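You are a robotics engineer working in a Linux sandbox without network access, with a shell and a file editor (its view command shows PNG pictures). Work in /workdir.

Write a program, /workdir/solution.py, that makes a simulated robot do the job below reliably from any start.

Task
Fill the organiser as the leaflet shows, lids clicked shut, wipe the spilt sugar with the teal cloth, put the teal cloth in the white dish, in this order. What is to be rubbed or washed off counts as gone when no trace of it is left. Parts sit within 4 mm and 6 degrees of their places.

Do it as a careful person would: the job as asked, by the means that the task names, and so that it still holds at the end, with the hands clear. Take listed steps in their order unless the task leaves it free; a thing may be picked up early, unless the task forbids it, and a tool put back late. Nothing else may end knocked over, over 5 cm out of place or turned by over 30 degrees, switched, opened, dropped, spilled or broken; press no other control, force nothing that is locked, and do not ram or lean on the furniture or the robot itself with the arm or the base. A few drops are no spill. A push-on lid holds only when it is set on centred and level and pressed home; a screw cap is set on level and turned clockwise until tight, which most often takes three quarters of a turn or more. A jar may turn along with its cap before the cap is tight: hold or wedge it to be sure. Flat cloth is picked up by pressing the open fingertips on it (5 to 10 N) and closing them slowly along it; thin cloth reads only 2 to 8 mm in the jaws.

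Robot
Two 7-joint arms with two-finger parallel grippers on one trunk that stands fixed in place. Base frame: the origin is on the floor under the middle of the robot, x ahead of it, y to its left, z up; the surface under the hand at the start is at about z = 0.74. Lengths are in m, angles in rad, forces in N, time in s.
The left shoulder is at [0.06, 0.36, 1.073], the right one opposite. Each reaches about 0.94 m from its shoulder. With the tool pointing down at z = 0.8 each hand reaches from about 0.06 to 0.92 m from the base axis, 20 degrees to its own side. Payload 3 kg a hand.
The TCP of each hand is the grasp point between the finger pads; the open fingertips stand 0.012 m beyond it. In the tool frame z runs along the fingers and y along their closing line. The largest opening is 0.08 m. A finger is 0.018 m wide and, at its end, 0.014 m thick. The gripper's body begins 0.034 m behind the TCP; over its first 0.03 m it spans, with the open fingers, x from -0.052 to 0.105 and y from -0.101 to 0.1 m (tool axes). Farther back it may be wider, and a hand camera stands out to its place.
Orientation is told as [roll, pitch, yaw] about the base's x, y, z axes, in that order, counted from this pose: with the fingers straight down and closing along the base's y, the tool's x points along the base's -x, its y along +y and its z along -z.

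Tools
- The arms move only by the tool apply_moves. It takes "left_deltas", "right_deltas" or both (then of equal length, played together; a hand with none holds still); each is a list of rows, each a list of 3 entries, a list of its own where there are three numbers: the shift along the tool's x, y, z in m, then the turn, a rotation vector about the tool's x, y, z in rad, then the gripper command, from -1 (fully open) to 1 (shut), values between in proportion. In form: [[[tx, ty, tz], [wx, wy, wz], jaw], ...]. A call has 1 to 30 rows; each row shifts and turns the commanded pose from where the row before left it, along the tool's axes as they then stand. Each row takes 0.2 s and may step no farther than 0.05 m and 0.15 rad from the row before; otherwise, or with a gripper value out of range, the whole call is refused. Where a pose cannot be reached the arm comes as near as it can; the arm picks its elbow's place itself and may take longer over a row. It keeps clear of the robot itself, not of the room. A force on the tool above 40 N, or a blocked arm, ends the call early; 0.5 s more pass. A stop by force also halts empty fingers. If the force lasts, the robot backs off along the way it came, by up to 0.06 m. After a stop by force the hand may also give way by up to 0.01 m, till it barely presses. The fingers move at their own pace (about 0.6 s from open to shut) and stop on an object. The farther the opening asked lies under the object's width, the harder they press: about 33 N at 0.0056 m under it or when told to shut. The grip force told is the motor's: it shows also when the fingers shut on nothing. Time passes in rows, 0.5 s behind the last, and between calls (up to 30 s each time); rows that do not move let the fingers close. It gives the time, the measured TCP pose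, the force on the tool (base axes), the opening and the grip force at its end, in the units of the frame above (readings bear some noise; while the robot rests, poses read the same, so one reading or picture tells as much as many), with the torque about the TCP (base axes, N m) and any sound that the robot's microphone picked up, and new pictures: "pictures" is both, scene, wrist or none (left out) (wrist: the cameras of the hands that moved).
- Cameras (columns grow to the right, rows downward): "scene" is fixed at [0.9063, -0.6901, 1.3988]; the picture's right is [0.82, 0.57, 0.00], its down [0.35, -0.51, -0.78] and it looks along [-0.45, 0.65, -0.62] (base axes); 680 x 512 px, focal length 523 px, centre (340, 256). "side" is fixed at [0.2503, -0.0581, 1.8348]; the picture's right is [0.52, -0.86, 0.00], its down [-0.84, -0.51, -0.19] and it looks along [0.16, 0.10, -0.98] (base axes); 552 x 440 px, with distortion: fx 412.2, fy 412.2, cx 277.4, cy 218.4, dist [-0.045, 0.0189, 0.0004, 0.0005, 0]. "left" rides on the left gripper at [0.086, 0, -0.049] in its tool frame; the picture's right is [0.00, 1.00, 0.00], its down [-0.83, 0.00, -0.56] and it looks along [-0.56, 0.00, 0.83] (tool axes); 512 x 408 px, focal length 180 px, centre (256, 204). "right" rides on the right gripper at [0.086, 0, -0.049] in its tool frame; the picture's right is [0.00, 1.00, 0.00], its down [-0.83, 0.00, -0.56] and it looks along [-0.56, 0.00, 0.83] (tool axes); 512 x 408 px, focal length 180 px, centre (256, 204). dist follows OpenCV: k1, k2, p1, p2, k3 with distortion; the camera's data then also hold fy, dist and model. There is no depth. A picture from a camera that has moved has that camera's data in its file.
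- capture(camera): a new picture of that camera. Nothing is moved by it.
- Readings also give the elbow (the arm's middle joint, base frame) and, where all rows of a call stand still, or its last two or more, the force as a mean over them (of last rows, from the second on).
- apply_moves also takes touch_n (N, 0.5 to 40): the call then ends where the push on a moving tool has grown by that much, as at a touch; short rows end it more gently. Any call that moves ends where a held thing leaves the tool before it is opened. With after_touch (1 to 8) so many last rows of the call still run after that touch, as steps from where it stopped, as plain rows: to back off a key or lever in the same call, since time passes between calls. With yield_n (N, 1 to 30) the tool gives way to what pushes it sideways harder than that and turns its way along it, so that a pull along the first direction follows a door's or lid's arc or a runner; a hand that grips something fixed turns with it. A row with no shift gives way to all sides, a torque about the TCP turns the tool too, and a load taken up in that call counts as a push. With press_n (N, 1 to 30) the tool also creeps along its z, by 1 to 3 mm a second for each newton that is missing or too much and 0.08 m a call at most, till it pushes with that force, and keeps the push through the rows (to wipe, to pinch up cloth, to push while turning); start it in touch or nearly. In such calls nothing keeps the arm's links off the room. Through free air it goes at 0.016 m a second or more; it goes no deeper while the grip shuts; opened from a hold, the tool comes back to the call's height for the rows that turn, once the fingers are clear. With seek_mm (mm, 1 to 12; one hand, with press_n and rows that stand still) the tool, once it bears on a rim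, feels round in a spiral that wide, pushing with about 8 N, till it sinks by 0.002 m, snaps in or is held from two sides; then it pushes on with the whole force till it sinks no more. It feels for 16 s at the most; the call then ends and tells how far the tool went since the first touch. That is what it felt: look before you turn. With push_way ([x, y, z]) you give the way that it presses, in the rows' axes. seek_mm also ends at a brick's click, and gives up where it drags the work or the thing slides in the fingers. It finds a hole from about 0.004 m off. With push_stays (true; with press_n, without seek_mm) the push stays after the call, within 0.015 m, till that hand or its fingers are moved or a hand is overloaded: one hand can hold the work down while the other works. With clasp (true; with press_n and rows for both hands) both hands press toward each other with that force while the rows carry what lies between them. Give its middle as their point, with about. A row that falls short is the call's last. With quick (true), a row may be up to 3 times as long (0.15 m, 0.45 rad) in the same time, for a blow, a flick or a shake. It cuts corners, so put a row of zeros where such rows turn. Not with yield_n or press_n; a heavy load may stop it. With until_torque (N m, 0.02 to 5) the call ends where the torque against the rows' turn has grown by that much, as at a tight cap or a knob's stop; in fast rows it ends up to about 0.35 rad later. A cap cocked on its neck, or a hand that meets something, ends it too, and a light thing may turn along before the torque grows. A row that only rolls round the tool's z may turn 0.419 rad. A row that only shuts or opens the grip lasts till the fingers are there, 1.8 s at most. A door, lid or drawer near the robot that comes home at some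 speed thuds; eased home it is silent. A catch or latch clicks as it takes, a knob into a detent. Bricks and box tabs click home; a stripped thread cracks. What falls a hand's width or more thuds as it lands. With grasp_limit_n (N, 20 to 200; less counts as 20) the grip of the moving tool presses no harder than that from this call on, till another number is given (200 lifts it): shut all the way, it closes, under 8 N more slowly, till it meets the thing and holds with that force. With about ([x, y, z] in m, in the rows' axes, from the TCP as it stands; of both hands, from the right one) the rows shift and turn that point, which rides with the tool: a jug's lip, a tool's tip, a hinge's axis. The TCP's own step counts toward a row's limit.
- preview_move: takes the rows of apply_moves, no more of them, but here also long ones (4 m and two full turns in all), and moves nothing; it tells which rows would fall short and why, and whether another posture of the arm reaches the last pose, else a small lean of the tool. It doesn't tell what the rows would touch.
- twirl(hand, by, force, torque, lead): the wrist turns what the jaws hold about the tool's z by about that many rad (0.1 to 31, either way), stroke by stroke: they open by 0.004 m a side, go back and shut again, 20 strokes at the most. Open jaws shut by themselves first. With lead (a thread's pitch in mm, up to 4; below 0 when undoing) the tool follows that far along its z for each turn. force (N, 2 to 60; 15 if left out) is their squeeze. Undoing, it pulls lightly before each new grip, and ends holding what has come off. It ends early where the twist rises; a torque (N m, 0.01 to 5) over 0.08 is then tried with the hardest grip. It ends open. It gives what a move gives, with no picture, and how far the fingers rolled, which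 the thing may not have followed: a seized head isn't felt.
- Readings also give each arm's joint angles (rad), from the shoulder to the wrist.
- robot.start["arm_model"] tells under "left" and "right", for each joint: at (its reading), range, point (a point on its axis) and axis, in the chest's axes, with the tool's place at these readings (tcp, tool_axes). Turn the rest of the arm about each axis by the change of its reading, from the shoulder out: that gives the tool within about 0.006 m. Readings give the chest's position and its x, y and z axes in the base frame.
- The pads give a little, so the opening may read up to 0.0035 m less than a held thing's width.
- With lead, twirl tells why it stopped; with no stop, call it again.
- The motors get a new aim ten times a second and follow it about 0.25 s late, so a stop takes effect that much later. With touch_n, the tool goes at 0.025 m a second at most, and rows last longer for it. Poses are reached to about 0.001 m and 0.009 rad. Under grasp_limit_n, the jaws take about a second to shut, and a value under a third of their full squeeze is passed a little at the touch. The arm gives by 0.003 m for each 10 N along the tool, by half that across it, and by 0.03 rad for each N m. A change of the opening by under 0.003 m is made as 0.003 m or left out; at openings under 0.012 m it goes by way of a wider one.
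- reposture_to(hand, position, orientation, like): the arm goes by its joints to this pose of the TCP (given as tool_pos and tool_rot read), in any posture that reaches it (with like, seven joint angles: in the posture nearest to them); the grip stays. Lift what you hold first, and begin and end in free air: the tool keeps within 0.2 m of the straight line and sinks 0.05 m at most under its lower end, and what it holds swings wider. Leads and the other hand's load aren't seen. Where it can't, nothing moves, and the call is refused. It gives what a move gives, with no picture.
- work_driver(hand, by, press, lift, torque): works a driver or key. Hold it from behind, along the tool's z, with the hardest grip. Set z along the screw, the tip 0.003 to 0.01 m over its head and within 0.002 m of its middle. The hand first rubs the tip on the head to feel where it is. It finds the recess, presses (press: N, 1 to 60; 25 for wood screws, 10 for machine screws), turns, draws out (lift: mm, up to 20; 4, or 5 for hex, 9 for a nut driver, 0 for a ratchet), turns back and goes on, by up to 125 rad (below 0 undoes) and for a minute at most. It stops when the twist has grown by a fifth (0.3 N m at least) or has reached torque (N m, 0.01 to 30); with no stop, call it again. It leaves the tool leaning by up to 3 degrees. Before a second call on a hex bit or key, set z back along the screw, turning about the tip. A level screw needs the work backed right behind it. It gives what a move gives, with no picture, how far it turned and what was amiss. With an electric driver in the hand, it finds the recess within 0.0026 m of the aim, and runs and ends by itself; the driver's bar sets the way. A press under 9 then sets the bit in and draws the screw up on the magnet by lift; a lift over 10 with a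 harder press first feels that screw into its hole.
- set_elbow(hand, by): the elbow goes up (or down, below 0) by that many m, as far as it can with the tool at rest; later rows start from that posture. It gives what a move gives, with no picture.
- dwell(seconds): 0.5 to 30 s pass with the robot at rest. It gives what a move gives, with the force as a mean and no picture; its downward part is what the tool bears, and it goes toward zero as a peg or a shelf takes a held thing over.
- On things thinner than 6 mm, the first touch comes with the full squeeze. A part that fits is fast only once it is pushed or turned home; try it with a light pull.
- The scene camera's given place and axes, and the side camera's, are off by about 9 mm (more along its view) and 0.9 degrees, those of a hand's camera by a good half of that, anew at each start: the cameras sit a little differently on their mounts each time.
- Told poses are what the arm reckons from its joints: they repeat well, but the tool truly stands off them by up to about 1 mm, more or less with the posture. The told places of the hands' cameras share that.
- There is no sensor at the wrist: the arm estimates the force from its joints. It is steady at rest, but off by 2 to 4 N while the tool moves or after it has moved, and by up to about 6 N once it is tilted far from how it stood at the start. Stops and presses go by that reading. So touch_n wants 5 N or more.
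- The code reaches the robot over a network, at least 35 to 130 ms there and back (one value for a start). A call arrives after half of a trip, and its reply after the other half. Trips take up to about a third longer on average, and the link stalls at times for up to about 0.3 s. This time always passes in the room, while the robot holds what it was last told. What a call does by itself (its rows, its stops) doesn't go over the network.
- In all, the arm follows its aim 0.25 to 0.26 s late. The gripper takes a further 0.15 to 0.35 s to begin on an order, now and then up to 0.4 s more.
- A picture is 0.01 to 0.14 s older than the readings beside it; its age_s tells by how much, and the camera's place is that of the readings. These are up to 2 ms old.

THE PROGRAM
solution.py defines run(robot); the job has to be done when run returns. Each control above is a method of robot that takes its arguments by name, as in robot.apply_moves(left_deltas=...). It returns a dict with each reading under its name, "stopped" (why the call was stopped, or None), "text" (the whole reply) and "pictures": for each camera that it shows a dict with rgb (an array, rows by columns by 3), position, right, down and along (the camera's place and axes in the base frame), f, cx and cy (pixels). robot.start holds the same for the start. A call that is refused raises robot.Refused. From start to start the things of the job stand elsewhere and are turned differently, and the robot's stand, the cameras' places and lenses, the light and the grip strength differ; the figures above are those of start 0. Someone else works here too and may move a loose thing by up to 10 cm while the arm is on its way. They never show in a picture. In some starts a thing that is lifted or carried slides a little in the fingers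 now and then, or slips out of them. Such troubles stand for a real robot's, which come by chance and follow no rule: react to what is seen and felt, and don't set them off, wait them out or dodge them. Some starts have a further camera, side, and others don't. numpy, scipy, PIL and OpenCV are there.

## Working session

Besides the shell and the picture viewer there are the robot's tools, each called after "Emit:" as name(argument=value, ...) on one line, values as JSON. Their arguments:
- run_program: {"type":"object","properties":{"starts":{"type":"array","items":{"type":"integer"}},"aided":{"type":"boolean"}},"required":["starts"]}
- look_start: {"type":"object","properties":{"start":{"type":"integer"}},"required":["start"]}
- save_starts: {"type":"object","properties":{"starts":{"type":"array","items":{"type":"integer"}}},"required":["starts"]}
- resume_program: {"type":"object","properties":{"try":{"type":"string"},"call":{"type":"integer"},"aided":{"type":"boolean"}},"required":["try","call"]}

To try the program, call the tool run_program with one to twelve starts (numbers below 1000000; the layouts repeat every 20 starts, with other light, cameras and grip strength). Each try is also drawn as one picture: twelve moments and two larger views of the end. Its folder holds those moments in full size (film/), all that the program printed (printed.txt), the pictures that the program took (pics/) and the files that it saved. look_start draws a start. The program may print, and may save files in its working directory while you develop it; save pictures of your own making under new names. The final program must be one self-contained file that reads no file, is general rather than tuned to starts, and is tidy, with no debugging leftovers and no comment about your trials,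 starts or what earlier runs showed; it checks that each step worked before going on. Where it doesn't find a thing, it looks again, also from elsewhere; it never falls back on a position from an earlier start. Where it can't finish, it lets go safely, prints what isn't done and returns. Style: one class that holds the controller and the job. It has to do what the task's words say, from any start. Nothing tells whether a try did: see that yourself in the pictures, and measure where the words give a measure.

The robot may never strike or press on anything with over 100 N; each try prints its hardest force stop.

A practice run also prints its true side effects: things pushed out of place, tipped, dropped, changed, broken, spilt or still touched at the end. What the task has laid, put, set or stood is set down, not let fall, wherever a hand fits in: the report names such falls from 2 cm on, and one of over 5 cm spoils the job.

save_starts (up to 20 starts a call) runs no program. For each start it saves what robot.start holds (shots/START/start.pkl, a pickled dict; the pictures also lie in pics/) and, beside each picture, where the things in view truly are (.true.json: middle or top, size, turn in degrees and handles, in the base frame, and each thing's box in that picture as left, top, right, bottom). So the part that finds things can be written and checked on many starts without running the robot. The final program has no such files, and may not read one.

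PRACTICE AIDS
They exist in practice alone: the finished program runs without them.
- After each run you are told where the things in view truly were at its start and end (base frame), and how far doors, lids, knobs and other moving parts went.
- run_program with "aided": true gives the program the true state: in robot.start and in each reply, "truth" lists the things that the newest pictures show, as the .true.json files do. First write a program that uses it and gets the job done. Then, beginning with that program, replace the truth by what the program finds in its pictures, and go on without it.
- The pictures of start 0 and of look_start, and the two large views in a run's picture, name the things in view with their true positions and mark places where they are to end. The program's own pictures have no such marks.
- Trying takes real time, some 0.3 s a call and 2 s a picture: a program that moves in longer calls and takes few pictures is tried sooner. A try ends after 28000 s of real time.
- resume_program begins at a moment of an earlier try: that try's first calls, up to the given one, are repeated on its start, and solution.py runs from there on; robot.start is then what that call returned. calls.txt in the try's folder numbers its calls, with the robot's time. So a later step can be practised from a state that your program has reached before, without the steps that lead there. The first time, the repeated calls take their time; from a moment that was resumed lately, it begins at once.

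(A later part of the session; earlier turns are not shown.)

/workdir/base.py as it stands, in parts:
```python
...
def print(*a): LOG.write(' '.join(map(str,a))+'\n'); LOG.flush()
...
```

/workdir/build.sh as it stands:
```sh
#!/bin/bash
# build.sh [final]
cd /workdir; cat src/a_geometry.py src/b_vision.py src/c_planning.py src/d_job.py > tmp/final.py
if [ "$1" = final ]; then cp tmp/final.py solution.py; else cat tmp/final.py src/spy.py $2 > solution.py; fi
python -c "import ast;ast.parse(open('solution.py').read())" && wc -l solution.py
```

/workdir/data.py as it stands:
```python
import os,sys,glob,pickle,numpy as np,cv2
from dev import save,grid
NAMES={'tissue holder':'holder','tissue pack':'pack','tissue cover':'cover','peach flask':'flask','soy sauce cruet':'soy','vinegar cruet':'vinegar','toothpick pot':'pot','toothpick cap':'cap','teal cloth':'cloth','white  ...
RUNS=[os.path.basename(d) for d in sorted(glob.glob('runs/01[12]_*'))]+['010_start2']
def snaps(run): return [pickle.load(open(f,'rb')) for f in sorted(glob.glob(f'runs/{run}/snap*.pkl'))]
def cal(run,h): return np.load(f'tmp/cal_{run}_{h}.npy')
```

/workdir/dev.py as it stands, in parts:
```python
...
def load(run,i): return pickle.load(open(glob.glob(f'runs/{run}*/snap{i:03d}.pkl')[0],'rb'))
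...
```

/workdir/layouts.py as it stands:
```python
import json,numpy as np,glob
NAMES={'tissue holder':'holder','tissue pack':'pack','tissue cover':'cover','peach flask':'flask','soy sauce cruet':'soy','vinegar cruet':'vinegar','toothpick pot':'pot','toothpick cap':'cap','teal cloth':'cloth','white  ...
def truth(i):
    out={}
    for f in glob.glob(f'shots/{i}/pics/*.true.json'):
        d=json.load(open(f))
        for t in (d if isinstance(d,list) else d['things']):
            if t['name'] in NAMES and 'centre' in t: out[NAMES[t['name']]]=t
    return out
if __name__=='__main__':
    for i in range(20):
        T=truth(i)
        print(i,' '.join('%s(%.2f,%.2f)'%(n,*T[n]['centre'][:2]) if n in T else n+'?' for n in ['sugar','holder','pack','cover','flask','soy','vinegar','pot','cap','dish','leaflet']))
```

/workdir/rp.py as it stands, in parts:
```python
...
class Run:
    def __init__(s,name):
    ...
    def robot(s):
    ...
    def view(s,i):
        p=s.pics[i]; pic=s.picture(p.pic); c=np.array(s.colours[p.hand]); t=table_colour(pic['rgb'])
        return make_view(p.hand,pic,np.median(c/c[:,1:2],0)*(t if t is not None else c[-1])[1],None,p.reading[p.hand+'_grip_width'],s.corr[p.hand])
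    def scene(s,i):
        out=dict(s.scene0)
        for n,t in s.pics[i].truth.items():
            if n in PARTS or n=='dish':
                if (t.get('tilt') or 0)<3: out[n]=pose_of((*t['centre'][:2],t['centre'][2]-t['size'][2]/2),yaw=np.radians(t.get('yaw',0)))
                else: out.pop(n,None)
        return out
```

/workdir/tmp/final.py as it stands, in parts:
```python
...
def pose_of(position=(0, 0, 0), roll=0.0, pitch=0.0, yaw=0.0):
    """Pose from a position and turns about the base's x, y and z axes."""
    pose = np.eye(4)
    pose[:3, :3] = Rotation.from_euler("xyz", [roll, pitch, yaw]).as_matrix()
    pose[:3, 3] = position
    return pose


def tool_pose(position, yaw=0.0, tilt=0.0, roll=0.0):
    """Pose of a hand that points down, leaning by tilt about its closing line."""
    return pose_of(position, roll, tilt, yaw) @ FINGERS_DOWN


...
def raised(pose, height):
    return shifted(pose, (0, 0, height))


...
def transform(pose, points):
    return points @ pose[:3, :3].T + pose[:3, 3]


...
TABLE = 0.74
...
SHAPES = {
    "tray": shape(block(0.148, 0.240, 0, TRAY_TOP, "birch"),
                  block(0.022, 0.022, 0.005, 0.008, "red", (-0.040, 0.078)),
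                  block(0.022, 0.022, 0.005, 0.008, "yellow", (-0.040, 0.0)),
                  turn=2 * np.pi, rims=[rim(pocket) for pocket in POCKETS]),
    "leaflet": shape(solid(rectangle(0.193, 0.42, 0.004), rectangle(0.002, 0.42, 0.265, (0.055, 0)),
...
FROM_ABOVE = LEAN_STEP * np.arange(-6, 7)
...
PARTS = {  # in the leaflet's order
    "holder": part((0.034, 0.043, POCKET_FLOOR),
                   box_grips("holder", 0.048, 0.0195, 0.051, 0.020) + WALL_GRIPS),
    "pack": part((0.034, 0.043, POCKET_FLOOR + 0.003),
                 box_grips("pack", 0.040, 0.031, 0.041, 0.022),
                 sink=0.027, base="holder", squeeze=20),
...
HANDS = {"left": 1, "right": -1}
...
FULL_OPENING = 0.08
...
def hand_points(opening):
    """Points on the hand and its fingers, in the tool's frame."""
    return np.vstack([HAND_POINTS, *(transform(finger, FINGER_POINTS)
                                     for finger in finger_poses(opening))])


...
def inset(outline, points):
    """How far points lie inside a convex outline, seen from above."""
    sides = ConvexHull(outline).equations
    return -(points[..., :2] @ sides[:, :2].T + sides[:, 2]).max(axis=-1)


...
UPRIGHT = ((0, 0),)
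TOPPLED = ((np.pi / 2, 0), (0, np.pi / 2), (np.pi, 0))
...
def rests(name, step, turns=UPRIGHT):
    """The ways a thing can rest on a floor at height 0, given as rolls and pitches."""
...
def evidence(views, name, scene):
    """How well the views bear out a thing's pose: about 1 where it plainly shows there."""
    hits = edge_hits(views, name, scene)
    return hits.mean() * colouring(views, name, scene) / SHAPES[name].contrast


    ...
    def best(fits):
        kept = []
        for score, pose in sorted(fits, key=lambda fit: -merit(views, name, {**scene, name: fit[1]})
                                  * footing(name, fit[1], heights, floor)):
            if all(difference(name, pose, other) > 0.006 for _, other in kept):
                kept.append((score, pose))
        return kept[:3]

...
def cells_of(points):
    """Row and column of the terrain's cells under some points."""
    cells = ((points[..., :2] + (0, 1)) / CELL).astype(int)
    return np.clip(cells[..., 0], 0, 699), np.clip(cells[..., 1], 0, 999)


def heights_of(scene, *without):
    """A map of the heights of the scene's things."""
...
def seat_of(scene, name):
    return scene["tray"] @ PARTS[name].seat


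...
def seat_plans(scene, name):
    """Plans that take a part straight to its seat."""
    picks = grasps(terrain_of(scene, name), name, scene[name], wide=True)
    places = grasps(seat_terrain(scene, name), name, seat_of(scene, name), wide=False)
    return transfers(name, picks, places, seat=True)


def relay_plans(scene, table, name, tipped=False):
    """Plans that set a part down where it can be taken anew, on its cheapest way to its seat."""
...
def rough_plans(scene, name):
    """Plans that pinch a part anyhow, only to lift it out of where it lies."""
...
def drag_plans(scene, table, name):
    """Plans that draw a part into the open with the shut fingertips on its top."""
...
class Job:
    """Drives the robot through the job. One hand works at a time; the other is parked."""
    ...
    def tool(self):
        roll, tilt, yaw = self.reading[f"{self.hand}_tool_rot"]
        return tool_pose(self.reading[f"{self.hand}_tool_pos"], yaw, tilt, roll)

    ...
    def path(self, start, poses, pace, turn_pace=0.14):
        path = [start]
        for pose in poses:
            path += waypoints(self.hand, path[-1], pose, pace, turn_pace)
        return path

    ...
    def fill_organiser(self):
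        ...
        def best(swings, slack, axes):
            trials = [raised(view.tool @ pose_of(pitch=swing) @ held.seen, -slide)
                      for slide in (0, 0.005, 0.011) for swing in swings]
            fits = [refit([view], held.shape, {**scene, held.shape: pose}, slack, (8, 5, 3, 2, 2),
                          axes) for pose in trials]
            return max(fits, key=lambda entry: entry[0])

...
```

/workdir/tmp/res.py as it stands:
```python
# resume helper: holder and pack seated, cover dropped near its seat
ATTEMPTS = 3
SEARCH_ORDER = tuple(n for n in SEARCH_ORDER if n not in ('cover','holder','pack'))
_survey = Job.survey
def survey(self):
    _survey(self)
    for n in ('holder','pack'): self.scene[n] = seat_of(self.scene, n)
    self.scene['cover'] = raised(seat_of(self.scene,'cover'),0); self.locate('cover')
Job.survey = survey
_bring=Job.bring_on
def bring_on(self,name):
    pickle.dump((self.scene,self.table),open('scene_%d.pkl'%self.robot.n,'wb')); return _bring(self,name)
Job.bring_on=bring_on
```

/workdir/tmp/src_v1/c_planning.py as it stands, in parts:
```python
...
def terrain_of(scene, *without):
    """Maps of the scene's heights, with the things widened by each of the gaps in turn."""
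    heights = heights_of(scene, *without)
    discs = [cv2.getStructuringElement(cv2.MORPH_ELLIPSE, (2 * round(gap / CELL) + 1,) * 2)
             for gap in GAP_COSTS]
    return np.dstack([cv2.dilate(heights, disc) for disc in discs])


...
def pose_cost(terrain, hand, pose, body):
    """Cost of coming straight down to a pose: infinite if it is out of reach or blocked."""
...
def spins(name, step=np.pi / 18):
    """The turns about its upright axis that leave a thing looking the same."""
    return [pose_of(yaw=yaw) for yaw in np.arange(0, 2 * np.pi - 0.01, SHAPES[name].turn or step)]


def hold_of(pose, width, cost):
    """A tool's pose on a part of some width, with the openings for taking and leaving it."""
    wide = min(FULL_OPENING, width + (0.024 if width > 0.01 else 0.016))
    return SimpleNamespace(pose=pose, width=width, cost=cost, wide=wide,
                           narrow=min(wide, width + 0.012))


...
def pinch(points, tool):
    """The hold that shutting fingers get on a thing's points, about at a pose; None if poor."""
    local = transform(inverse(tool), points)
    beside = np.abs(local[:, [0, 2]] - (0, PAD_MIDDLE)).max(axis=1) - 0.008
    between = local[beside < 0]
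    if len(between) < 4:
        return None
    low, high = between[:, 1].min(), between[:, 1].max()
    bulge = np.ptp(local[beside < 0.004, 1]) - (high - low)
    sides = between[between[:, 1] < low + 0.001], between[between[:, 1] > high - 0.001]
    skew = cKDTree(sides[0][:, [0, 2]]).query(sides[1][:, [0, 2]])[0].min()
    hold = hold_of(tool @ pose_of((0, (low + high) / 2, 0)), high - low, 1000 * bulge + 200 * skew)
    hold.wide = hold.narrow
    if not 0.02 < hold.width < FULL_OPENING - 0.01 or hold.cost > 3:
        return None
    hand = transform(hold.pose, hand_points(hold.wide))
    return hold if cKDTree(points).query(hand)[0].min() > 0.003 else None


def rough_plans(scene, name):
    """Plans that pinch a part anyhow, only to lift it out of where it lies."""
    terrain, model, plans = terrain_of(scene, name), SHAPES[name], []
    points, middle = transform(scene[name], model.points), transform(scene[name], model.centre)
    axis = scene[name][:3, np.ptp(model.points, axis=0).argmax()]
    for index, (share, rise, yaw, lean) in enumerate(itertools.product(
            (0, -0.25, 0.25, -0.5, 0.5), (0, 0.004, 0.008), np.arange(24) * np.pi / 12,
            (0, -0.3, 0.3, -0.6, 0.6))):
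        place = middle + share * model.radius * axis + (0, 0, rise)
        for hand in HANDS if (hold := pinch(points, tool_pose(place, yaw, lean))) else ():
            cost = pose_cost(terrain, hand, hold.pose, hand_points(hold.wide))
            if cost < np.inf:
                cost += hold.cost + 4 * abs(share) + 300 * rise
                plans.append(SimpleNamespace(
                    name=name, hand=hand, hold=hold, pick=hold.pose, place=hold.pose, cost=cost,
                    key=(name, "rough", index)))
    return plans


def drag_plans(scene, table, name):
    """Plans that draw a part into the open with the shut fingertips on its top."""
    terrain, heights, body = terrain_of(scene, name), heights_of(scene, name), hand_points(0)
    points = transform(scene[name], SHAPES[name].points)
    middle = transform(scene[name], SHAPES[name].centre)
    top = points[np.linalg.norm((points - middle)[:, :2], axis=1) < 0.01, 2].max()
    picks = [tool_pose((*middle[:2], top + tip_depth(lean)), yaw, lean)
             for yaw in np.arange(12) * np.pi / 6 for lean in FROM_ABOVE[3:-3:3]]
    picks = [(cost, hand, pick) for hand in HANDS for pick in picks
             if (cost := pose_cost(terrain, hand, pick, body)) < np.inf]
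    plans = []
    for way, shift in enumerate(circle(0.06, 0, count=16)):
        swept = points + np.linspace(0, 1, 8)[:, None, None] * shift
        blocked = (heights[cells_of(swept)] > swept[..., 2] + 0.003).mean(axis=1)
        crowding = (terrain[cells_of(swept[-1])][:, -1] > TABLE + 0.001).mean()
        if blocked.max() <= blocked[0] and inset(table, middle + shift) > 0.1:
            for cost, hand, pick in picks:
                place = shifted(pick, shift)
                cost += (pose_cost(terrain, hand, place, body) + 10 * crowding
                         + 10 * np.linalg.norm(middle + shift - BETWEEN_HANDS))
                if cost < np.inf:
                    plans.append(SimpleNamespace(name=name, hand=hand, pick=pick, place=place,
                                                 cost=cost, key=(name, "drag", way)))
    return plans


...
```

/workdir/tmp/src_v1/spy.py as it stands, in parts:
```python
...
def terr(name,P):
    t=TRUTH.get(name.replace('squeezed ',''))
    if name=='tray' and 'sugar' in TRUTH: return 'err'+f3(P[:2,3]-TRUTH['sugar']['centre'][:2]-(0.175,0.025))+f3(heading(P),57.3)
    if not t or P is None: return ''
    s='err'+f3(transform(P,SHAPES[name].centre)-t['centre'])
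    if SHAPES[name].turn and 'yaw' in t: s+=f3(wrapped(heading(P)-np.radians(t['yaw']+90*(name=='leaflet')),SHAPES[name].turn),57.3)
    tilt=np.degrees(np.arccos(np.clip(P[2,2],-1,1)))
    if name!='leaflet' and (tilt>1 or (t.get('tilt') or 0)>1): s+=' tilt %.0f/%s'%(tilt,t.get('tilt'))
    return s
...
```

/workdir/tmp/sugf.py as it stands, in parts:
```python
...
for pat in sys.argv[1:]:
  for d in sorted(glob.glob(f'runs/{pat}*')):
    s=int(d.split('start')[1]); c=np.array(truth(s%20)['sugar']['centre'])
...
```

```bash
cd /workdir; cat > tmp/hs.py <<'E'
# hs.py RUNPAT: replay recorded runs, print the evidence of the hold after each measure_hold
exec(open('rp.py').read())
_m=Job.measure_hold; OUT=[]
def mh(self,view,gain):
    r=_m(self,view,gain); h=self.held; sc={n:p for n,p in self.scene.items() if n!=h.name}
    OUT.append('%s %.2f'%(h.name,evidence([view],h.shape,{**sc,h.shape:view.tool@h.seen}))); return r
Job.measure_hold=mh
for pat in sys.argv[1:]:
  for d in sorted(glob.glob(f'runs/{pat}*')):
    R=Run(d[5:]); OUT.clear(); j=Job(R.robot())
    try: j.survey(); j.fill_organiser()
    except Exception as e: OUT.append(repr(e))
    print(d[5:],' '.join(OUT),flush=True)
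E
(OMP_NUM_THREADS=1 timeout 550 python tmp/hs.py 035 > tmp/hs35.txt 2>&1 &) ; OMP_NUM_THREADS=1 timeout 550 python tmp/hs.py 034 > tmp/hs34.txt 2>&1; sleep 5; cat tmp/hs34.txt tmp/hs35.txt; cat tp1.py
```

```text
034_start64 holder 0.73 pack 0.69 cover 0.95 flask 0.82 soy 0.81 vinegar 0.93 pot 1.16 cap 0.86
034_start65 holder 0.74 pack 0.67 cover 0.82 flask 1.00 soy 0.97 vinegar 0.98 pot 1.04 cap 0.67
034_start66 holder 0.94 pack 0.67 cover 0.92 flask 0.85 soy 0.92 vinegar 0.98 pot 1.16 cap 0.60
034_start67 holder 0.83 pack 0.67 cover 0.97 flask 0.73 soy 0.85 vinegar 0.94 pot 0.67 KeyError('right')
034_start70 holder 0.91 pack 0.72 cover 0.86 flask 0.83 soy 1.25 vinegar 1.02 pot 1.13 cap 0.60
034_start76 holder 0.74 pack 0.56 cover 0.90 flask 0.89 soy 1.23 vinegar 1.07 pot 0.82 cap 0.56
034_start78 holder 0.67 pack 0.71 cover 0.91 flask 0.75 soy 0.99 vinegar 0.94 pot 1.18 cap 0.80
034_start79 holder 0.73 pack 0.87 cover 0.79 flask 0.74 soy 0.90 vinegar 0.94 pot 1.07 cap 0.77
035_start65 holder 0.75 pack 0.64 cover 0.78 flask 0.94 soy 1.00 vinegar 1.04 pot 1.04 cap 0.61
035_start68 holder 0.76 pack 0.75 cover 0.95 flask 0.71 soy 0.95 vinegar 0.91 pot 1.10 cap 0.67
035_start69 holder 0.72 pack 0.59 cover 0.92 flask 0.89 soy 0.98 vinegar 1.04 pot 1.17 cap 0.60
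035_start71 holder 0.79 pack 0.67 cover 0.96 flask 0.96 soy 0.97 vinegar 1.07 pot 1.02 cap 0.85
035_start72 holder 0.80 pack 0.74 cover 0.97 flask 1.02 soy 0.85 vinegar 1.04 pot 0.98 cap 0.86
035_start73 holder 0.81 pack 0.60 cover 0.96 flask 0.84 soy 0.88 vinegar 1.09 pot 1.32 cap 0.55
035_start74 holder 0.76 pack 0.70 cover 0.96 flask 0.87 soy 0.84 vinegar 0.89 pot 1.14 cap 0.62
035_start75 holder 0.77 pack 0.66 cover 1.03 flask 1.06 soy 1.18 vinegar 1.16 pot 0.77 cap 0.73
from vt import *
import json
def layout(k):
    tr={}
    for f in sorted(glob.glob(f'shots/{k}/pics/*.true.json')):
        d=json.load(open(f)); d=d if isinstance(d,list) else d.get('things',d)
        for t in d:
            if t['name'] in NAMES and 'centre' in t: tr[NAMES[t['name']]]=t
    sc=tposes({'truth':tr}); x,y=sc['tray'][:2,3]
    x0=x-0.3; table=np.array([(x0,y-0.6),(x0,y+0.6),(x0+0.7,y+0.6),(x0+0.7,y-0.6)])
    return sc,table
def show(p):
    f=lambda T:'%.2f/%.0f'%(wrist_turn(p.hand,T)[0],np.degrees(Rotation.from_matrix((T@FINGERS_DOWN)[:3,:3]).as_euler('xyz')[1]))
    return '%s %s c%.1f g%.1f %s>%s'%(p.name,p.hand[0],p.cost,p.hold.cost,f(p.pick),f(p.place))
if __name__=='__main__':
  for k in map(int,sys.argv[1:]):
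    sc,table=layout(k); t0=time.time(); out=[]
    for n in PARTS:
        pl=seat_plans(sc,n)
        if not pl:
            pl=relay_plans(sc,table,n)
            if pl: p=min(pl,key=lambda p:p.cost); out.append('RELAY '+show(p)+str(p.place[:2,3]))
            else: out.append('NOPLAN '+n)
        else:
            p=min(pl,key=lambda p:p.cost)
            if p.cost>2: out.append(show(p))
        sc[n]=seat_of(sc,n)
    print(k,len(sc),'%.0fs'%(time.time()-t0),' | '.join(out),flush=True)
```

```bash
cd /workdir; cat > tmp/h111.py <<'E'
exec(open('rp.py').read())
import json
R=Run('040_start111') if False else None
# mounts from the resumed run's calibration
R=Run.__new__(Run)
try: R.__init__('041_start111')
except Exception as e: print('survey',repr(e))
E
sed -n 150,300p src/b_vision.py | head -5; grep -n "def make_view" -A40 src/b_vision.py; grep -n "def correct_view" -A10 src/b_vision.py;  grep -n "def visible_edges" -B32 -A45 src/b_vision.py
```

```text
                              for colour in colours), view.clear])
        total += sample(layers, project(view, grid.reshape(len(grid), -1, 3)))
    odds = (total[..., :-1] / (total[..., -1:] + 0.05)).reshape(*grid.shape[:3], -1)
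    return SimpleNamespace(grid=grid[:, :, 0], odds={
        colour: odds[..., index].transpose(2, 0, 1).copy() for index, colour in enumerate(colours)})
52:def make_view(hand, picture, balance, tool, opening, mount):
53-    """A hand camera's picture with all that is needed to measure in it."""
54-    told = pose_of(picture["position"])
55-    told[:3, :3] = Rotation.from_matrix(
56-        np.column_stack([picture["right"], picture["down"], picture["along"]])).as_matrix()
57-    image = cv2.GaussianBlur(picture["rgb"].astype(np.float32), (0, 0), 0.6)
58-    image *= np.float32(TABLE_COLOUR / balance)
59-    view = SimpleNamespace(hand=hand, told=told, pose=told, tool=tool, opening=opening,
60-                           image=image, odds=colour_odds(image), focal=picture["f"],
61-                           centre=np.array([picture["cx"], picture["cy"]]) - 0.5)
62-    correct_view(view, mount)
63-    return view
64-
65-
66-def correct_view(view, mount):
67-    """Place a view's camera and tool, and mask what the hand covers.
68-
69-    mount: the true camera and the tool in the told camera's frame, or None if not known yet.
70-    """
71-    if mount:
72-        view.pose, view.tool = view.told @ mount.camera, view.told @ mount.tool
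73-    view.clear = np.ones(view.image.shape[:2], np.float32)
74-    covers = [transform(finger, piece.corners)
75-              for finger in finger_poses(view.opening) for piece in FINGER] + [PALM.points]
76-    for points in covers:
77-        pixels = project(view, transform(view.tool, points))
78-        paint(view.clear, pixels[pixels[:, 1] > 0], 0, 4 if mount else 20)
79-
80-
81-def paint(mask, pixels, value, margin):
82-    """Fill the convex outline of some pixels, and a margin round it."""
83-    outline = cv2.convexHull(pixels.round().astype(np.int32))
84-    cv2.fillConvexPoly(mask, outline, value)
85-    cv2.polylines(mask, [outline], True, value, 2 * margin + 1)
86-
87-
88-def project(view, points):
89-    """Pixels of points; those behind the camera land far outside the picture."""
90-    local = transform(inverse(view.pose), points)
91-    pixels = view.centre + view.focal * local[..., :2] / np.maximum(local[..., 2:], 1e-3)
92-    return np.where(local[..., 2:] > 0.01, pixels, -1e4).astype(np.float32)
66:def correct_view(view, mount):
67-    """Place a view's camera and tool, and mask what the hand covers.
68-
69-    mount: the true camera and the tool in the told camera's frame, or None if not known yet.
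70-    """
71-    if mount:
72-        view.pose, view.tool = view.told @ mount.camera, view.told @ mount.tool
73-    view.clear = np.ones(view.image.shape[:2], np.float32)
74-    covers = [transform(finger, piece.corners)
75-              for finger in finger_poses(view.opening) for piece in FINGER] + [PALM.points]
76-    for points in covers:
234-    draws = generator.choice(chances.size, 4000, p=chances.ravel() / chances.sum())
235-    cells = np.unravel_index(draws, chances.shape)
236-    middles = volume.grid[0, 0] + VOXEL * np.column_stack(cells)[:, [1, 2, 0]]
237-    turns = Rotation.random(len(middles), random_state=0)
238-    best = match(middles, turns).argsort()[-40:]
239-    for spread in np.geomspace(0.5, 0.06, 10):
240-        steps = spread * generator.normal(size=(len(best), 30, 6))
241-        steps[:, 0] = 0
242-        steps, copies = steps.reshape(-1, 6), np.repeat(best, 30)
243-        middles = middles[copies] + 0.03 * steps[:, :3]
244-        turns = Rotation.from_rotvec(steps[:, 3:]) * turns[copies]
245-        scores = match(middles, turns)
246-        best = scores.reshape(-1, 30).argmax(axis=1) + 30 * np.arange(len(best))
247-    poses = []
248-    for index in best[(-scores[best]).argsort()]:
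249-        middle = small_motion(np.r_[middles[index], turns[index].as_rotvec()])
250-        pose = middle @ pose_of(-model.centre)
251-        if len(poses) < count and all(difference(name, pose, other) > 0.012 for other in poses):
252-            poses.append(pose)
253-    return poses
254-
255-
256-def difference(name, pose, other):
257-    """How far a thing's points lie apart at most in two poses, apart from turns that don't show."""
258-    model, change = SHAPES[name], inverse(pose) @ other
259-    hidden_turn = heading(change) - (model.turn and wrapped(heading(change), model.turn))
260-    change = change @ pose_of(yaw=-hidden_turn)
261-    return np.linalg.norm(transform(change, model.points[::5]) - model.points[::5], axis=1).max()
262-
263-
264-# ----------------------------------------------------------------- fitting by edges
265-
266:def visible_edges(view, name, scene):
267-    """Samples of the edges of a thing that a view shows, with their colour channels.
268-
269-    The channel is -1 where the edge isn't part of the outline of a coloured solid.
270-    """
271-    model, pose = SHAPES[name], scene[name]
272-    eye = transform(inverse(pose), view.pose[:3, 3])
273-    found, channels = [], []
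274-    for edges, colour in ([(piece.edges, piece.colour) for piece in model.solids]
275-                          + [(edges, None) for edges in model.rims]):
276-        facing = np.einsum("nij,nj->ni", edges[:, 2:], unit(eye - edges[:, 0]))
277-        outline = facing.prod(axis=1) < 0
278-        crease = (facing.min(axis=1) > 0.2) & ((edges[:, 2] * edges[:, 3]).sum(axis=1) < 0.7)
279-        found.append(edges[outline | crease])
280-        channels.append(np.where(outline, CHANNEL.get(colour, -1), -1)[outline | crease])
281-    surface = [edges[:, 0] for edges in found]
282-    if (hollow := model.hollow) and hollow.facing * (eye - hollow.mouth[0])[2] > 0:
283-        points = hollow.inside[:, 0]
284-        shares = (hollow.mouth[0] - points)[:, 2:] / (eye - points)[:, 2:]
285-        crossings = points + shares * (eye - points)
286-        through = inset(hollow.mouth[:, :2], crossings) > 0.001
287-        found.append(hollow.inside[through])
288-        channels.append(np.full(through.sum(), -1))
289-        surface.append(crossings[through])
290-    shown = in_sight(view, transform(pose, np.vstack(surface)), scene, own=name)
291-    return np.vstack(found)[shown], np.concatenate(channels)[shown]
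292-
293-
294-def match_edges(view, name, scene, reach):
295-    """Look for a thing's edges within some pixels of where the scene has them."""
296-    edges, channels = visible_edges(view, name, scene)
297-    if len(edges) < 8:
298-        return None
299-    pose = scene[name]
300-    points = transform(pose, edges[:, 0])
301-    pixels = project(view, points)
302-    along = unit(project(view, transform(pose, edges[:, 0] + 0.001 * edges[:, 1])) - pixels)
303-    outward = project(view, transform(pose, edges[:, 0] + 0.001 * (edges[:, 2] + edges[:, 3])))
304-    normals = along[:, ::-1] * (1, -1)
305-    normals *= np.where(((outward - pixels) * normals).sum(axis=1) < 0, -1, 1)[:, None]
306-
307-    offsets = np.arange(-2 * reach - 4, 2 * reach + 5) / 2
308-    line = pixels[:, None] + offsets[:, None] * normals[:, None]
309-    profile = sum(sample(view.image, line + side * along[:, None]) for side in (-1, 0, 1)) / 3
310-    slope = np.linalg.norm(profile[:, 4:] - profile[:, :-4], axis=-1)[:, 1:-1]
311-    strength = slope[:, 1:-1] / (profile[:, 4:-4].mean(axis=-1) + 40)
```

```bash
cd /workdir; cat vt.py | head -20; cat > tmp/cov.py <<'E'
# cov.py SEED N [names]: which kind of plan exists for parts that fell near their seats
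import sys; sys.path.insert(0,'.')
exec(open('rp.py').read())
from layouts import truth
def layout(k):
    T=truth(k); sc={}; x,y=np.array(T['sugar']['centre'][:2])
    sc['tray']=pose_of((x+.175,y+.025,TABLE))
    for n,t in T.items():
        if n in PARTS or n in('dish','cloth'): sc[n]=pose_of((*t['centre'][:2],TABLE),yaw=np.radians(t.get('yaw',0))*(n!='cloth'))
    f=glob.glob(f'runs/03[78]_start{100+k}/pics')
    if 'leaflet' in T: sc['leaflet']=pose_of((*T['leaflet']['centre'][:2],TABLE),yaw=np.radians(T['leaflet']['yaw']+90))
    else: sc['leaflet']=pose_of((x+.46,y+0.05,TABLE))
    x0=x-0.125; table=np.array([(x0,y-0.6),(x0+0.7,y-0.6),(x0+0.7,y+0.6),(x0,y+0.6)])
    if inset(table,np.array([x+.2,y,0]))<0: table=table[::-1]
    return sc,table
def settle(name,rest,xy,H):
    P=SHAPES[name].points[::2]; c=transform(rest,SHAPES[name].centre); best=None
    for a,b in itertools.product(np.radians(np.arange(-40,41,4)),repeat=2):
        T=pose_of((*xy,0),roll=a,pitch=b)@pose_of(-c)@rest; Q=transform(T,P)
        z=(H[cells_of(Q)]-Q[:,2]).max()
        if best is None or z+1e-5*(abs(a)+abs(b))<best[0]: best=(z+1e-5*(abs(a)+abs(b)),raised(T,z),max(abs(a),abs(b)))
    return best
def cases(seed,N,names):
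    g=np.random.default_rng(seed)
    while N:
        k=int(g.integers(20)); sc,table=layout(k); name=names[int(g.integers(len(names)))]
        for n in list(PARTS)[:list(PARTS).index(name)]: sc[n]=seat_of(sc,n)
        r=g.uniform(0.03,0.14); a=g.uniform(0,2*np.pi); xy=seat_of(sc,name)[:2,3]+r*np.array([np.cos(a),np.sin(a)])
        turn=(UPRIGHT+TOPPLED+TOPPLED[:1])[int(g.integers(5))]
        rest=pose_of(yaw=g.uniform(0,6.28))@rests(name,7,(turn,))[0]
        z,T,tilt=settle(name,rest,xy,heights_of(sc,name))
        if tilt>0.62 or z-TABLE>SHAPES[name].radius*0.4+0.035 or transform(T,SHAPES[name].points)[:,2].min()>TABLE+0.02: continue
        sc[name]=T; N-=1; yield k,name,sc,table,turn,tilt
if __name__=='__main__':
    names=sys.argv[3:] or list(PARTS); C=Counter(); bad=[]
    for k,name,sc,table,turn,tilt in cases(int(sys.argv[1]),int(sys.argv[2]),names):
        kind='seat' if seat_plans(sc,name) else 'relay' if relay_plans(sc,table,name) else 'tipped' if relay_plans(sc,table,name,True) else 'rough' if rough_plans(sc,name) else 'drag' if drag_plans(sc,table,name) else 'NONE'
        C[kind]+=1
        if kind in('drag','NONE'):
            bad.append((k,name,sc,table)); print(k,name,kind,np.degrees(turn),'tilt %.0f'%np.degrees(tilt),(transform(sc[name],SHAPES[name].centre)*1000).round(),'tray x %.2f'%sc['tray'][0,3],'leaflet %.2f'%(sc['leaflet'][0,3]-.0965),flush=True)
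            pickle.dump(bad,open(f'tmp/bad{sys.argv[1]}.pkl','wb'))
    print(C)
E
(OMP_NUM_THREADS=1 timeout 560 python tmp/cov.py 1 90 holder pack cover > tmp/cov1.txt 2>&1 &) ; OMP_NUM_THREADS=1 timeout 560 python tmp/cov.py 2 70 flask soy vinegar pot cap > tmp/cov2.txt 2>&1; sleep 3; cat tmp/cov1.txt tmp/cov2.txt
```

```text
import time
exec(open('src/a_geometry.py').read()+open('src/b_vision.py').read()+open('src/c_planning.py').read())
from data import *
def tposes(c):
    out={}
    for n,t in c['truth'].items():
        if n=='sugar': out['tray']=pose_of((t['centre'][0]+0.175,t['centre'][1]+0.025,0.74))
        elif t.get('tilt',0)<2: out[n]=pose_of((*t['centre'][:2],t.get('foot_top_z',[0.74])[0] if n not in('leaflet','cloth') else 0.74),yaw=np.radians(t.get('yaw',0)+(90 if n=='leaflet' else 0)))
    return out
def mkviews(S,idx,corr=None):
    W={h:np.median([(w:=table_colour(c['rgb']))/w[1] for c in S[:16] if c['cam']==h],0) for h in HANDS}
    return [make_view(S[i]['cam'],S[i],W[S[i]['cam']]*table_colour(S[i]['rgb'])[1],S[i]['state'][S[i]['cam']+'_grip_width'],corr and corr[S[i]['cam']]) for i in idx]
def draw(v,scene,names=None,k=2,crop=None):
    im=cv2.resize(np.clip(v.image*(0.6+0.4*v.clear[...,None])*1.2,0,255).astype(np.uint8),None,fx=k,fy=k,interpolation=cv2.INTER_CUBIC)
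    for n in names or scene:
        e,ch=visible_edges(v,n,scene)
        for p,c in zip(project(v,transform(scene[n],e[:,0])),ch): cv2.circle(im,tuple(np.round(((p+0.5)*k-0.5)*16).astype(int)),8,(0,255,0) if c>=0 else (255,0,255),-1,cv2.LINE_AA,4)
    if crop:
        p=project(v,transform(scene[crop[0]],SHAPES[crop[0]].centre)); im=cv2.getRectSubPix(im,(crop[1],crop[2]),tuple(float(x) for x in np.clip(p*k,0,(512*k,408*k))))
    return im
1 cover drag [180.   0.] tilt 16 [778.  45. 772.] tray x 0.67 leaflet 0.86
6 cover drag [90.  0.] tilt 28 [806. -86. 788.] tray x 0.72 leaflet 0.91
8 holder drag [90.  0.] tilt 32 [547.  20. 787.] tray x 0.57 leaflet 0.74
5 pack drag [90.  0.] tilt 0 [860.  44. 760.] tray x 0.72 leaflet 0.91
5 pack NONE [90.  0.] tilt 24 [860.  -3. 772.] tray x 0.72 leaflet 0.91
10 pack drag [90.  0.] tilt 28 [505.  48. 788.] tray x 0.52 leaflet 0.60
12 pack drag [180.   0.] tilt 24 [729. 149. 769.] tray x 0.62 leaflet 0.80
8 pack drag [90.  0.] tilt 0 [681. -18. 760.] tray x 0.57 leaflet 0.74
1 pack drag [90.  0.] tilt 0 [821. -33. 762.] tray x 0.67 leaflet 0.86
10 holder drag [90.  0.] tilt 32 [478. 149. 799.] tray x 0.52 leaflet 0.60
4 holder drag [90.  0.] tilt 32 [ 771. -103.  793.] tray x 0.62 leaflet 0.81
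15 holder drag [90.  0.] tilt 28 [854.  65. 776.] tray x 0.72 leaflet 0.91
16 pack drag [180.   0.] tilt 28 [731.  86. 780.] tray x 0.62 leaflet 0.81
Counter({'relay': 49, 'seat': 23, 'drag': 12, 'rough': 5, 'NONE': 1})
17 cap NONE [90.  0.] tilt 16 [668. -48. 774.] tray x 0.62 leaflet 0.72
16 soy drag [ 0. 90.] tilt 12 [585.  -5. 778.] tray x 0.62 leaflet 0.81
2 cap NONE [180.   0.] tilt 0 [ 571. -119.  770.] tray x 0.57 leaflet 0.75
10 vinegar drag [90.  0.] tilt 32 [514. 159. 769.] tray x 0.52 leaflet 0.60
Counter({'relay': 35, 'seat': 15, 'rough': 12, 'tipped': 4, 'NONE': 2, 'drag': 2})
```

```bash
cd /workdir; grep -l DRAG runs/0[23]*/log.txt; python - <<'E'
p='src/c_planning.py'; s=open(p).read()
a=s.index("    hold = hold_of(tool @ pose_of((0, (low + high) / 2, 0))"); b=s.index("def drag_plans")
s=s[:a]+'''    hold = hold_of(tool @ pose_of((0, (low + high) / 2, 0)), high - low, 1000 * bulge + 200 * skew)
    if abs(tool[2, 1]) < 0.1:
        hold.wide = hold.narrow
    return hold if 0.02 < hold.width < FULL_OPENING - 0.01 and hold.cost < 3 else None


def rough_plans(scene, name):
    """Plans that pinch a part anyhow, only to lift it out of where it lies."""
    terrain, model, pose, plans = terrain_of(scene, name), SHAPES[name], scene[name], []
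    points, middle = transform(pose, model.points), transform(pose, model.centre)
    surface, axis = cKDTree(points), pose[:3, np.ptp(model.points, axis=0).argmax()]
    lines = [pose[:3, 2], -pose[:3, 2], *((pose @ spin)[:3, 1] for spin in spins(name, np.pi / 12))]
    for index, (share, rise, (x, y, z), lean) in enumerate(itertools.product(
            np.linspace(-0.75, 0.75, 7), (0, 0.004, 0.008, 0.014, 0.02),
            [line for line in lines if abs(line[2]) < 0.6], FROM_ABOVE[::2])):
        place = middle + share * model.radius * axis + (0, 0, rise)
        tool = tool_pose(place, np.arctan2(-x, y), 0, np.arcsin(z)) @ pose_of(pitch=lean)
        if not (hold := pinch(points, tool)):
            continue
        body = hand_points(hold.wide)
        descent = transform(hold.pose, body) + np.arange(5)[:, None, None] * (0, 0, 0.006)
        for hand in HANDS:
            cost = pose_cost(terrain, hand, hold.pose, body)
            if cost < np.inf and surface.query(descent, distance_upper_bound=0.003)[0].min() > 1:
                cost += hold.cost + 4 * abs(share) + 300 * rise + 3 * abs(z)
                plans.append(SimpleNamespace(
                    name=name, hand=hand, hold=hold, pick=hold.pose, place=hold.pose, cost=cost,
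                    key=(name, "rough", index)))
    return plans


'''+s[b:]
open(p,'w').write(s)
E
cat > tmp/cov2.py <<'E'
exec(open('tmp/cov.py').read().split("if __name__")[0])
L=[(11,'cover',*pickle.load(open(f'runs/041_start111/scene_{n}.pkl','rb'))) for n in (68,85)]
for f in sys.argv[1:]: L+=pickle.load(open(f,'rb'))
for k,name,sc,table in L:
    t0=time.process_time(); P=rough_plans(sc,name); t1=time.process_time(); D=drag_plans(sc,table,name); t2=time.process_time()
    p=min(P,key=lambda p:p.cost,default=None); d=min(D,key=lambda p:p.cost,default=None)
    print(k,name,(transform(sc[name],SHAPES[name].centre)*1000).round(),'rough',len(P),p and 'c%.1f w%.0f %s %s'%(p.cost,p.hold.width*1000,(p.pick[:3,3]*1000).round(),p.pick[:3,2].round(2)),'drag',len(D),d and 'c%.1f %s %s'%(d.cost,(d.pick[:3,3]*1000).round(),((d.place-d.pick)[:2,3]*1000).round()),'%.1fs %.1fs'%(t1-t0,t2-t1),flush=True)
E
python tmp/cov2.py tmp/bad1.pkl tmp/bad2.pkl
```

```text
runs/024_start14/log.txt
runs/025_start0/log.txt
runs/025_start11/log.txt
runs/025_start3/log.txt
runs/025_start6/log.txt
runs/025_start7/log.txt
runs/025_start9/log.txt
runs/036_start82/log.txt
runs/036_start84/log.txt
runs/036_start85/log.txt
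11 cover [807. -21. 784.] rough 88 c2.5 w44 [807. -22. 788.] [ 0.34  0.21 -0.92] drag 13 c9.4 [807. -21. 833.] [  0. -60.] 0.7s 0.1s
11 cover [814. -37. 770.] rough 12 c8.9 w58 [816. -31. 787.] [ 0.18 -0.42 -0.89] drag 19 c9.1 [814. -37. 810.] [-23.  55.] 0.4s 0.1s
1 cover [778.  45. 772.] rough 0 None drag 79 c4.1 [778.  45. 814.] [-23.  55.] 0.4s 0.1s
6 cover [806. -86. 788.] rough 0 None drag 63 c5.3 [806. -86. 840.] [ 42. -42.] 0.5s 0.1s
8 holder [547.  20. 787.] rough 0 None drag 609 c10.3 [547.  20. 832.] [-23. -55.] 1.2s 0.3s
5 pack [860.  44. 760.] rough 0 None drag 8 c8.1 [860.  44. 795.] [-23.  55.] 0.2s 0.1s
5 pack [860.  -3. 772.] rough 4 c10.5 w45 [842.  -3. 786.] [ 0.25  0.44 -0.86] drag 0 None 0.3s 0.1s
10 pack [505.  48. 788.] rough 62 c7.9 w45 [497.  46. 804.] [ 0.38  0.39 -0.84] drag 439 c9.8 [505.  48. 828.] [-60.   0.] 0.9s 0.3s
12 pack [729. 149. 769.] rough 19 c9.9 w41 [757. 131. 786.] [ 0.14  0.4  -0.9 ] drag 160 c3.1 [729. 149. 810.] [-23.  55.] 0.6s 0.1s
8 pack [681. -18. 760.] rough 2 c13.2 w45 [676. -66. 780.] [ 0.03  0.31 -0.95] drag 121 c4.9 [681. -18. 793.] [23. 55.] 0.4s 0.1s
1 pack [821. -33. 762.] rough 0 None drag 32 c4.6 [821. -33. 797.] [-23.  55.] 0.3s 0.1s
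10 holder [478. 149. 799.] rough 0 None drag 479 c3.4 [478. 149. 846.] [23. 55.] 1.8s 0.3s
4 holder [ 771. -103.  793.] rough 3 c17.1 w30 [ 820. -120.  833.] [ 0.77  0.38 -0.52] drag 103 c7.7 [ 771. -103.  845.] [-23.  55.] 0.8s 0.1s
15 holder [854.  65. 776.] rough 0 None drag 11 c9.9 [854.  65. 825.] [ 0. 60.] 0.4s 0.1s
16 pack [731.  86. 780.] rough 21 c7.7 w41 [729.  78. 796.] [ 0.11  0.42 -0.9 ] drag 137 c3.0 [731.  86. 822.] [-23.  55.] 0.7s 0.1s
17 cap [668. -48. 774.] rough 26 c8.3 w35 [664. -48. 787.] [ 0.21  0.59 -0.78] drag 0 None 2.5s 0.1s
16 soy [585.  -5. 778.] rough 95 c9.0 w40 [561. -31. 789.] [-0.11 -0.64 -0.76] drag 271 c6.4 [585.  -5. 811.] [-60.   0.] 2.4s 0.2s
2 cap [ 571. -119.  770.] rough 0 None drag 0 None 5.7s 0.1s
10 vinegar [514. 159. 769.] rough 24 c11.6 w40 [502. 165. 781.] [ 0.37 -0.45 -0.81] drag 313 c2.4 [514. 159. 803.] [-42.  42.] 2.4s 0.2s
```

```bash
cd /workdir; grep -A14 "> drag" runs/024_start14/log.txt runs/036_start85/log.txt | cut -d- -f2- | cut -c1-190 | grep -v " pic " | head -50; grep -n "load = \|route(" src/*.py
```

```text
runs/024_start14/log.txt: > drag soy
   #192  left=30 t 413.1 [351.1 557.8 1100.5] [0.1 -0.2 1.7] F [-0.8 0.1 -0.2] w 0.0276 q3 -0.54  
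   #193  left=4 t 414.5 [340.6 579.8 1100.2] [0.1 -0.2 0.0] F [-0.9 1.3 -0.2] w 0.0276 q3 -0.58  
  < choose list45 plan(('soy', 'drag', 10) DRAG c7.5 0/0>0/0 [736.5 -67.6 812.2])  cpu 0.1
  #196  right=30 t 421.2 [748.4 -61.3 896.9] [0.0 0.0 -0.2] F [0.2 -0.6 -0.7] w 0.0 q3 0.41  
  #197  right=6 t 423.0 [777.6 -25.0 854.6] [0.1 -0.1 -0.2] F [0.3 0.7 -2.1] w 0.0 q3 0.37  
  MOVED soy [0.777, -0.024, 0.779] [0.74, -0.036, 0.76] 90
  #198  touch_n=7 right=20 t 427.9 [779.0 -24.6 800.6] [0.1 -0.1 0.3] F [-0.4 1.6 0.8] w 0.0 q3 0.35  
  #199  right=6 t 429.7 [779.1 -24.4 900.6] [0.2 -0.1 0.3] F [-0.7 0.3 -0.6] w 0.0 q3 0.36  
 < drag  None  cpu 0.3
 > locate soy
  > look_closely soy 0.3
   #200  right=12 t 432.7 [659.0 20.7 1007.2] [-0.1 2.8 -55.4] F [1.0 0.1 1.2] w 0.0 q3 0.34  
   #202  right=13 t 436.1 [613.1 -120.2 992.9] [-0.1 31.6 -3.6] F [-0.1 -1.0 -0.2] w 0.0 q3 0.54  
-
runs/036_start85/log.txt: > drag flask
   #157  left=30 t 324.6 [358.4 536.0 1098.3] [0.0 0.0 3.4] F [0.6 -2.6 0.7] w 0.0 q3 -0.32  
   #158  left=5 t 326.2 [339.6 580.0 1101.3] [0.2 -0.1 -0.1] F [0.0 0.5 1.7] w 0.0 q3 -0.40  
  < choose list8 plan(('flask', 'drag', 12) DRAG c11.1 60/-27>60/-27 [813.9 -92.3 828.0])  cpu 0.1
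  #161  right=30 t 333.8 [768.5 -86.2 898.0] [-0.1 -24.2 54.0] F [-0.5 -0.1 1.4] w 0.0 q3 0.42  
  #162  right=6 t 335.6 [814.3 -33.0 866.7] [0.2 -27.1 59.9] F [0.7 -1.3 2.3] w 0.0 q3 0.44  
  #163  touch_n=7 right=20 t 340.1 [814.2 -31.6 826.1] [0.2 -27.1 59.8] F [0.5 -0.3 2.1] w 0.0 q3 0.43 STOP 
  MOVED flask [0.815, -0.032, 0.781] [0.82, -0.063, 0.78] 103
  #164  press_n=5 right=13 t 343.3 [816.5 -88.4 820.9] [-0.1 -26.9 60.0] F [3.6 -1.3 4.1] w 0.0 q3 0.46  
  #165  right=6 t 345.1 [815.7 -88.4 919.2] [-0.1 -26.9 60.0] F [0.4 -2.0 1.1] w 0.0 q3 0.48  
 < drag  None  cpu 0.2
 > let_go
 < let_go  None  cpu 0.0
 > locate flask
  > look_closely flask 0.52
src/c_planning.py:60:def route(terrain, table, hand, start, end, body, floor):
src/d_job.py:118:            load = transform(self.held.pose, SHAPES[self.held.shape].points[::3])
src/d_job.py:119:            way = route(terrain_of(self.scene, self.held.name), self.table, self.hand, self.tool(),
src/d_job.py:124:            way = route(terrain_of(self.scene), None, self.hand, self.tool(), end,
src/inject.py:11:        way=route(terrain_of(self.scene,name),self.table,self.hand,self.tool(),end,np.vstack([hand_points(self.width()),load]),TABLE)
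```

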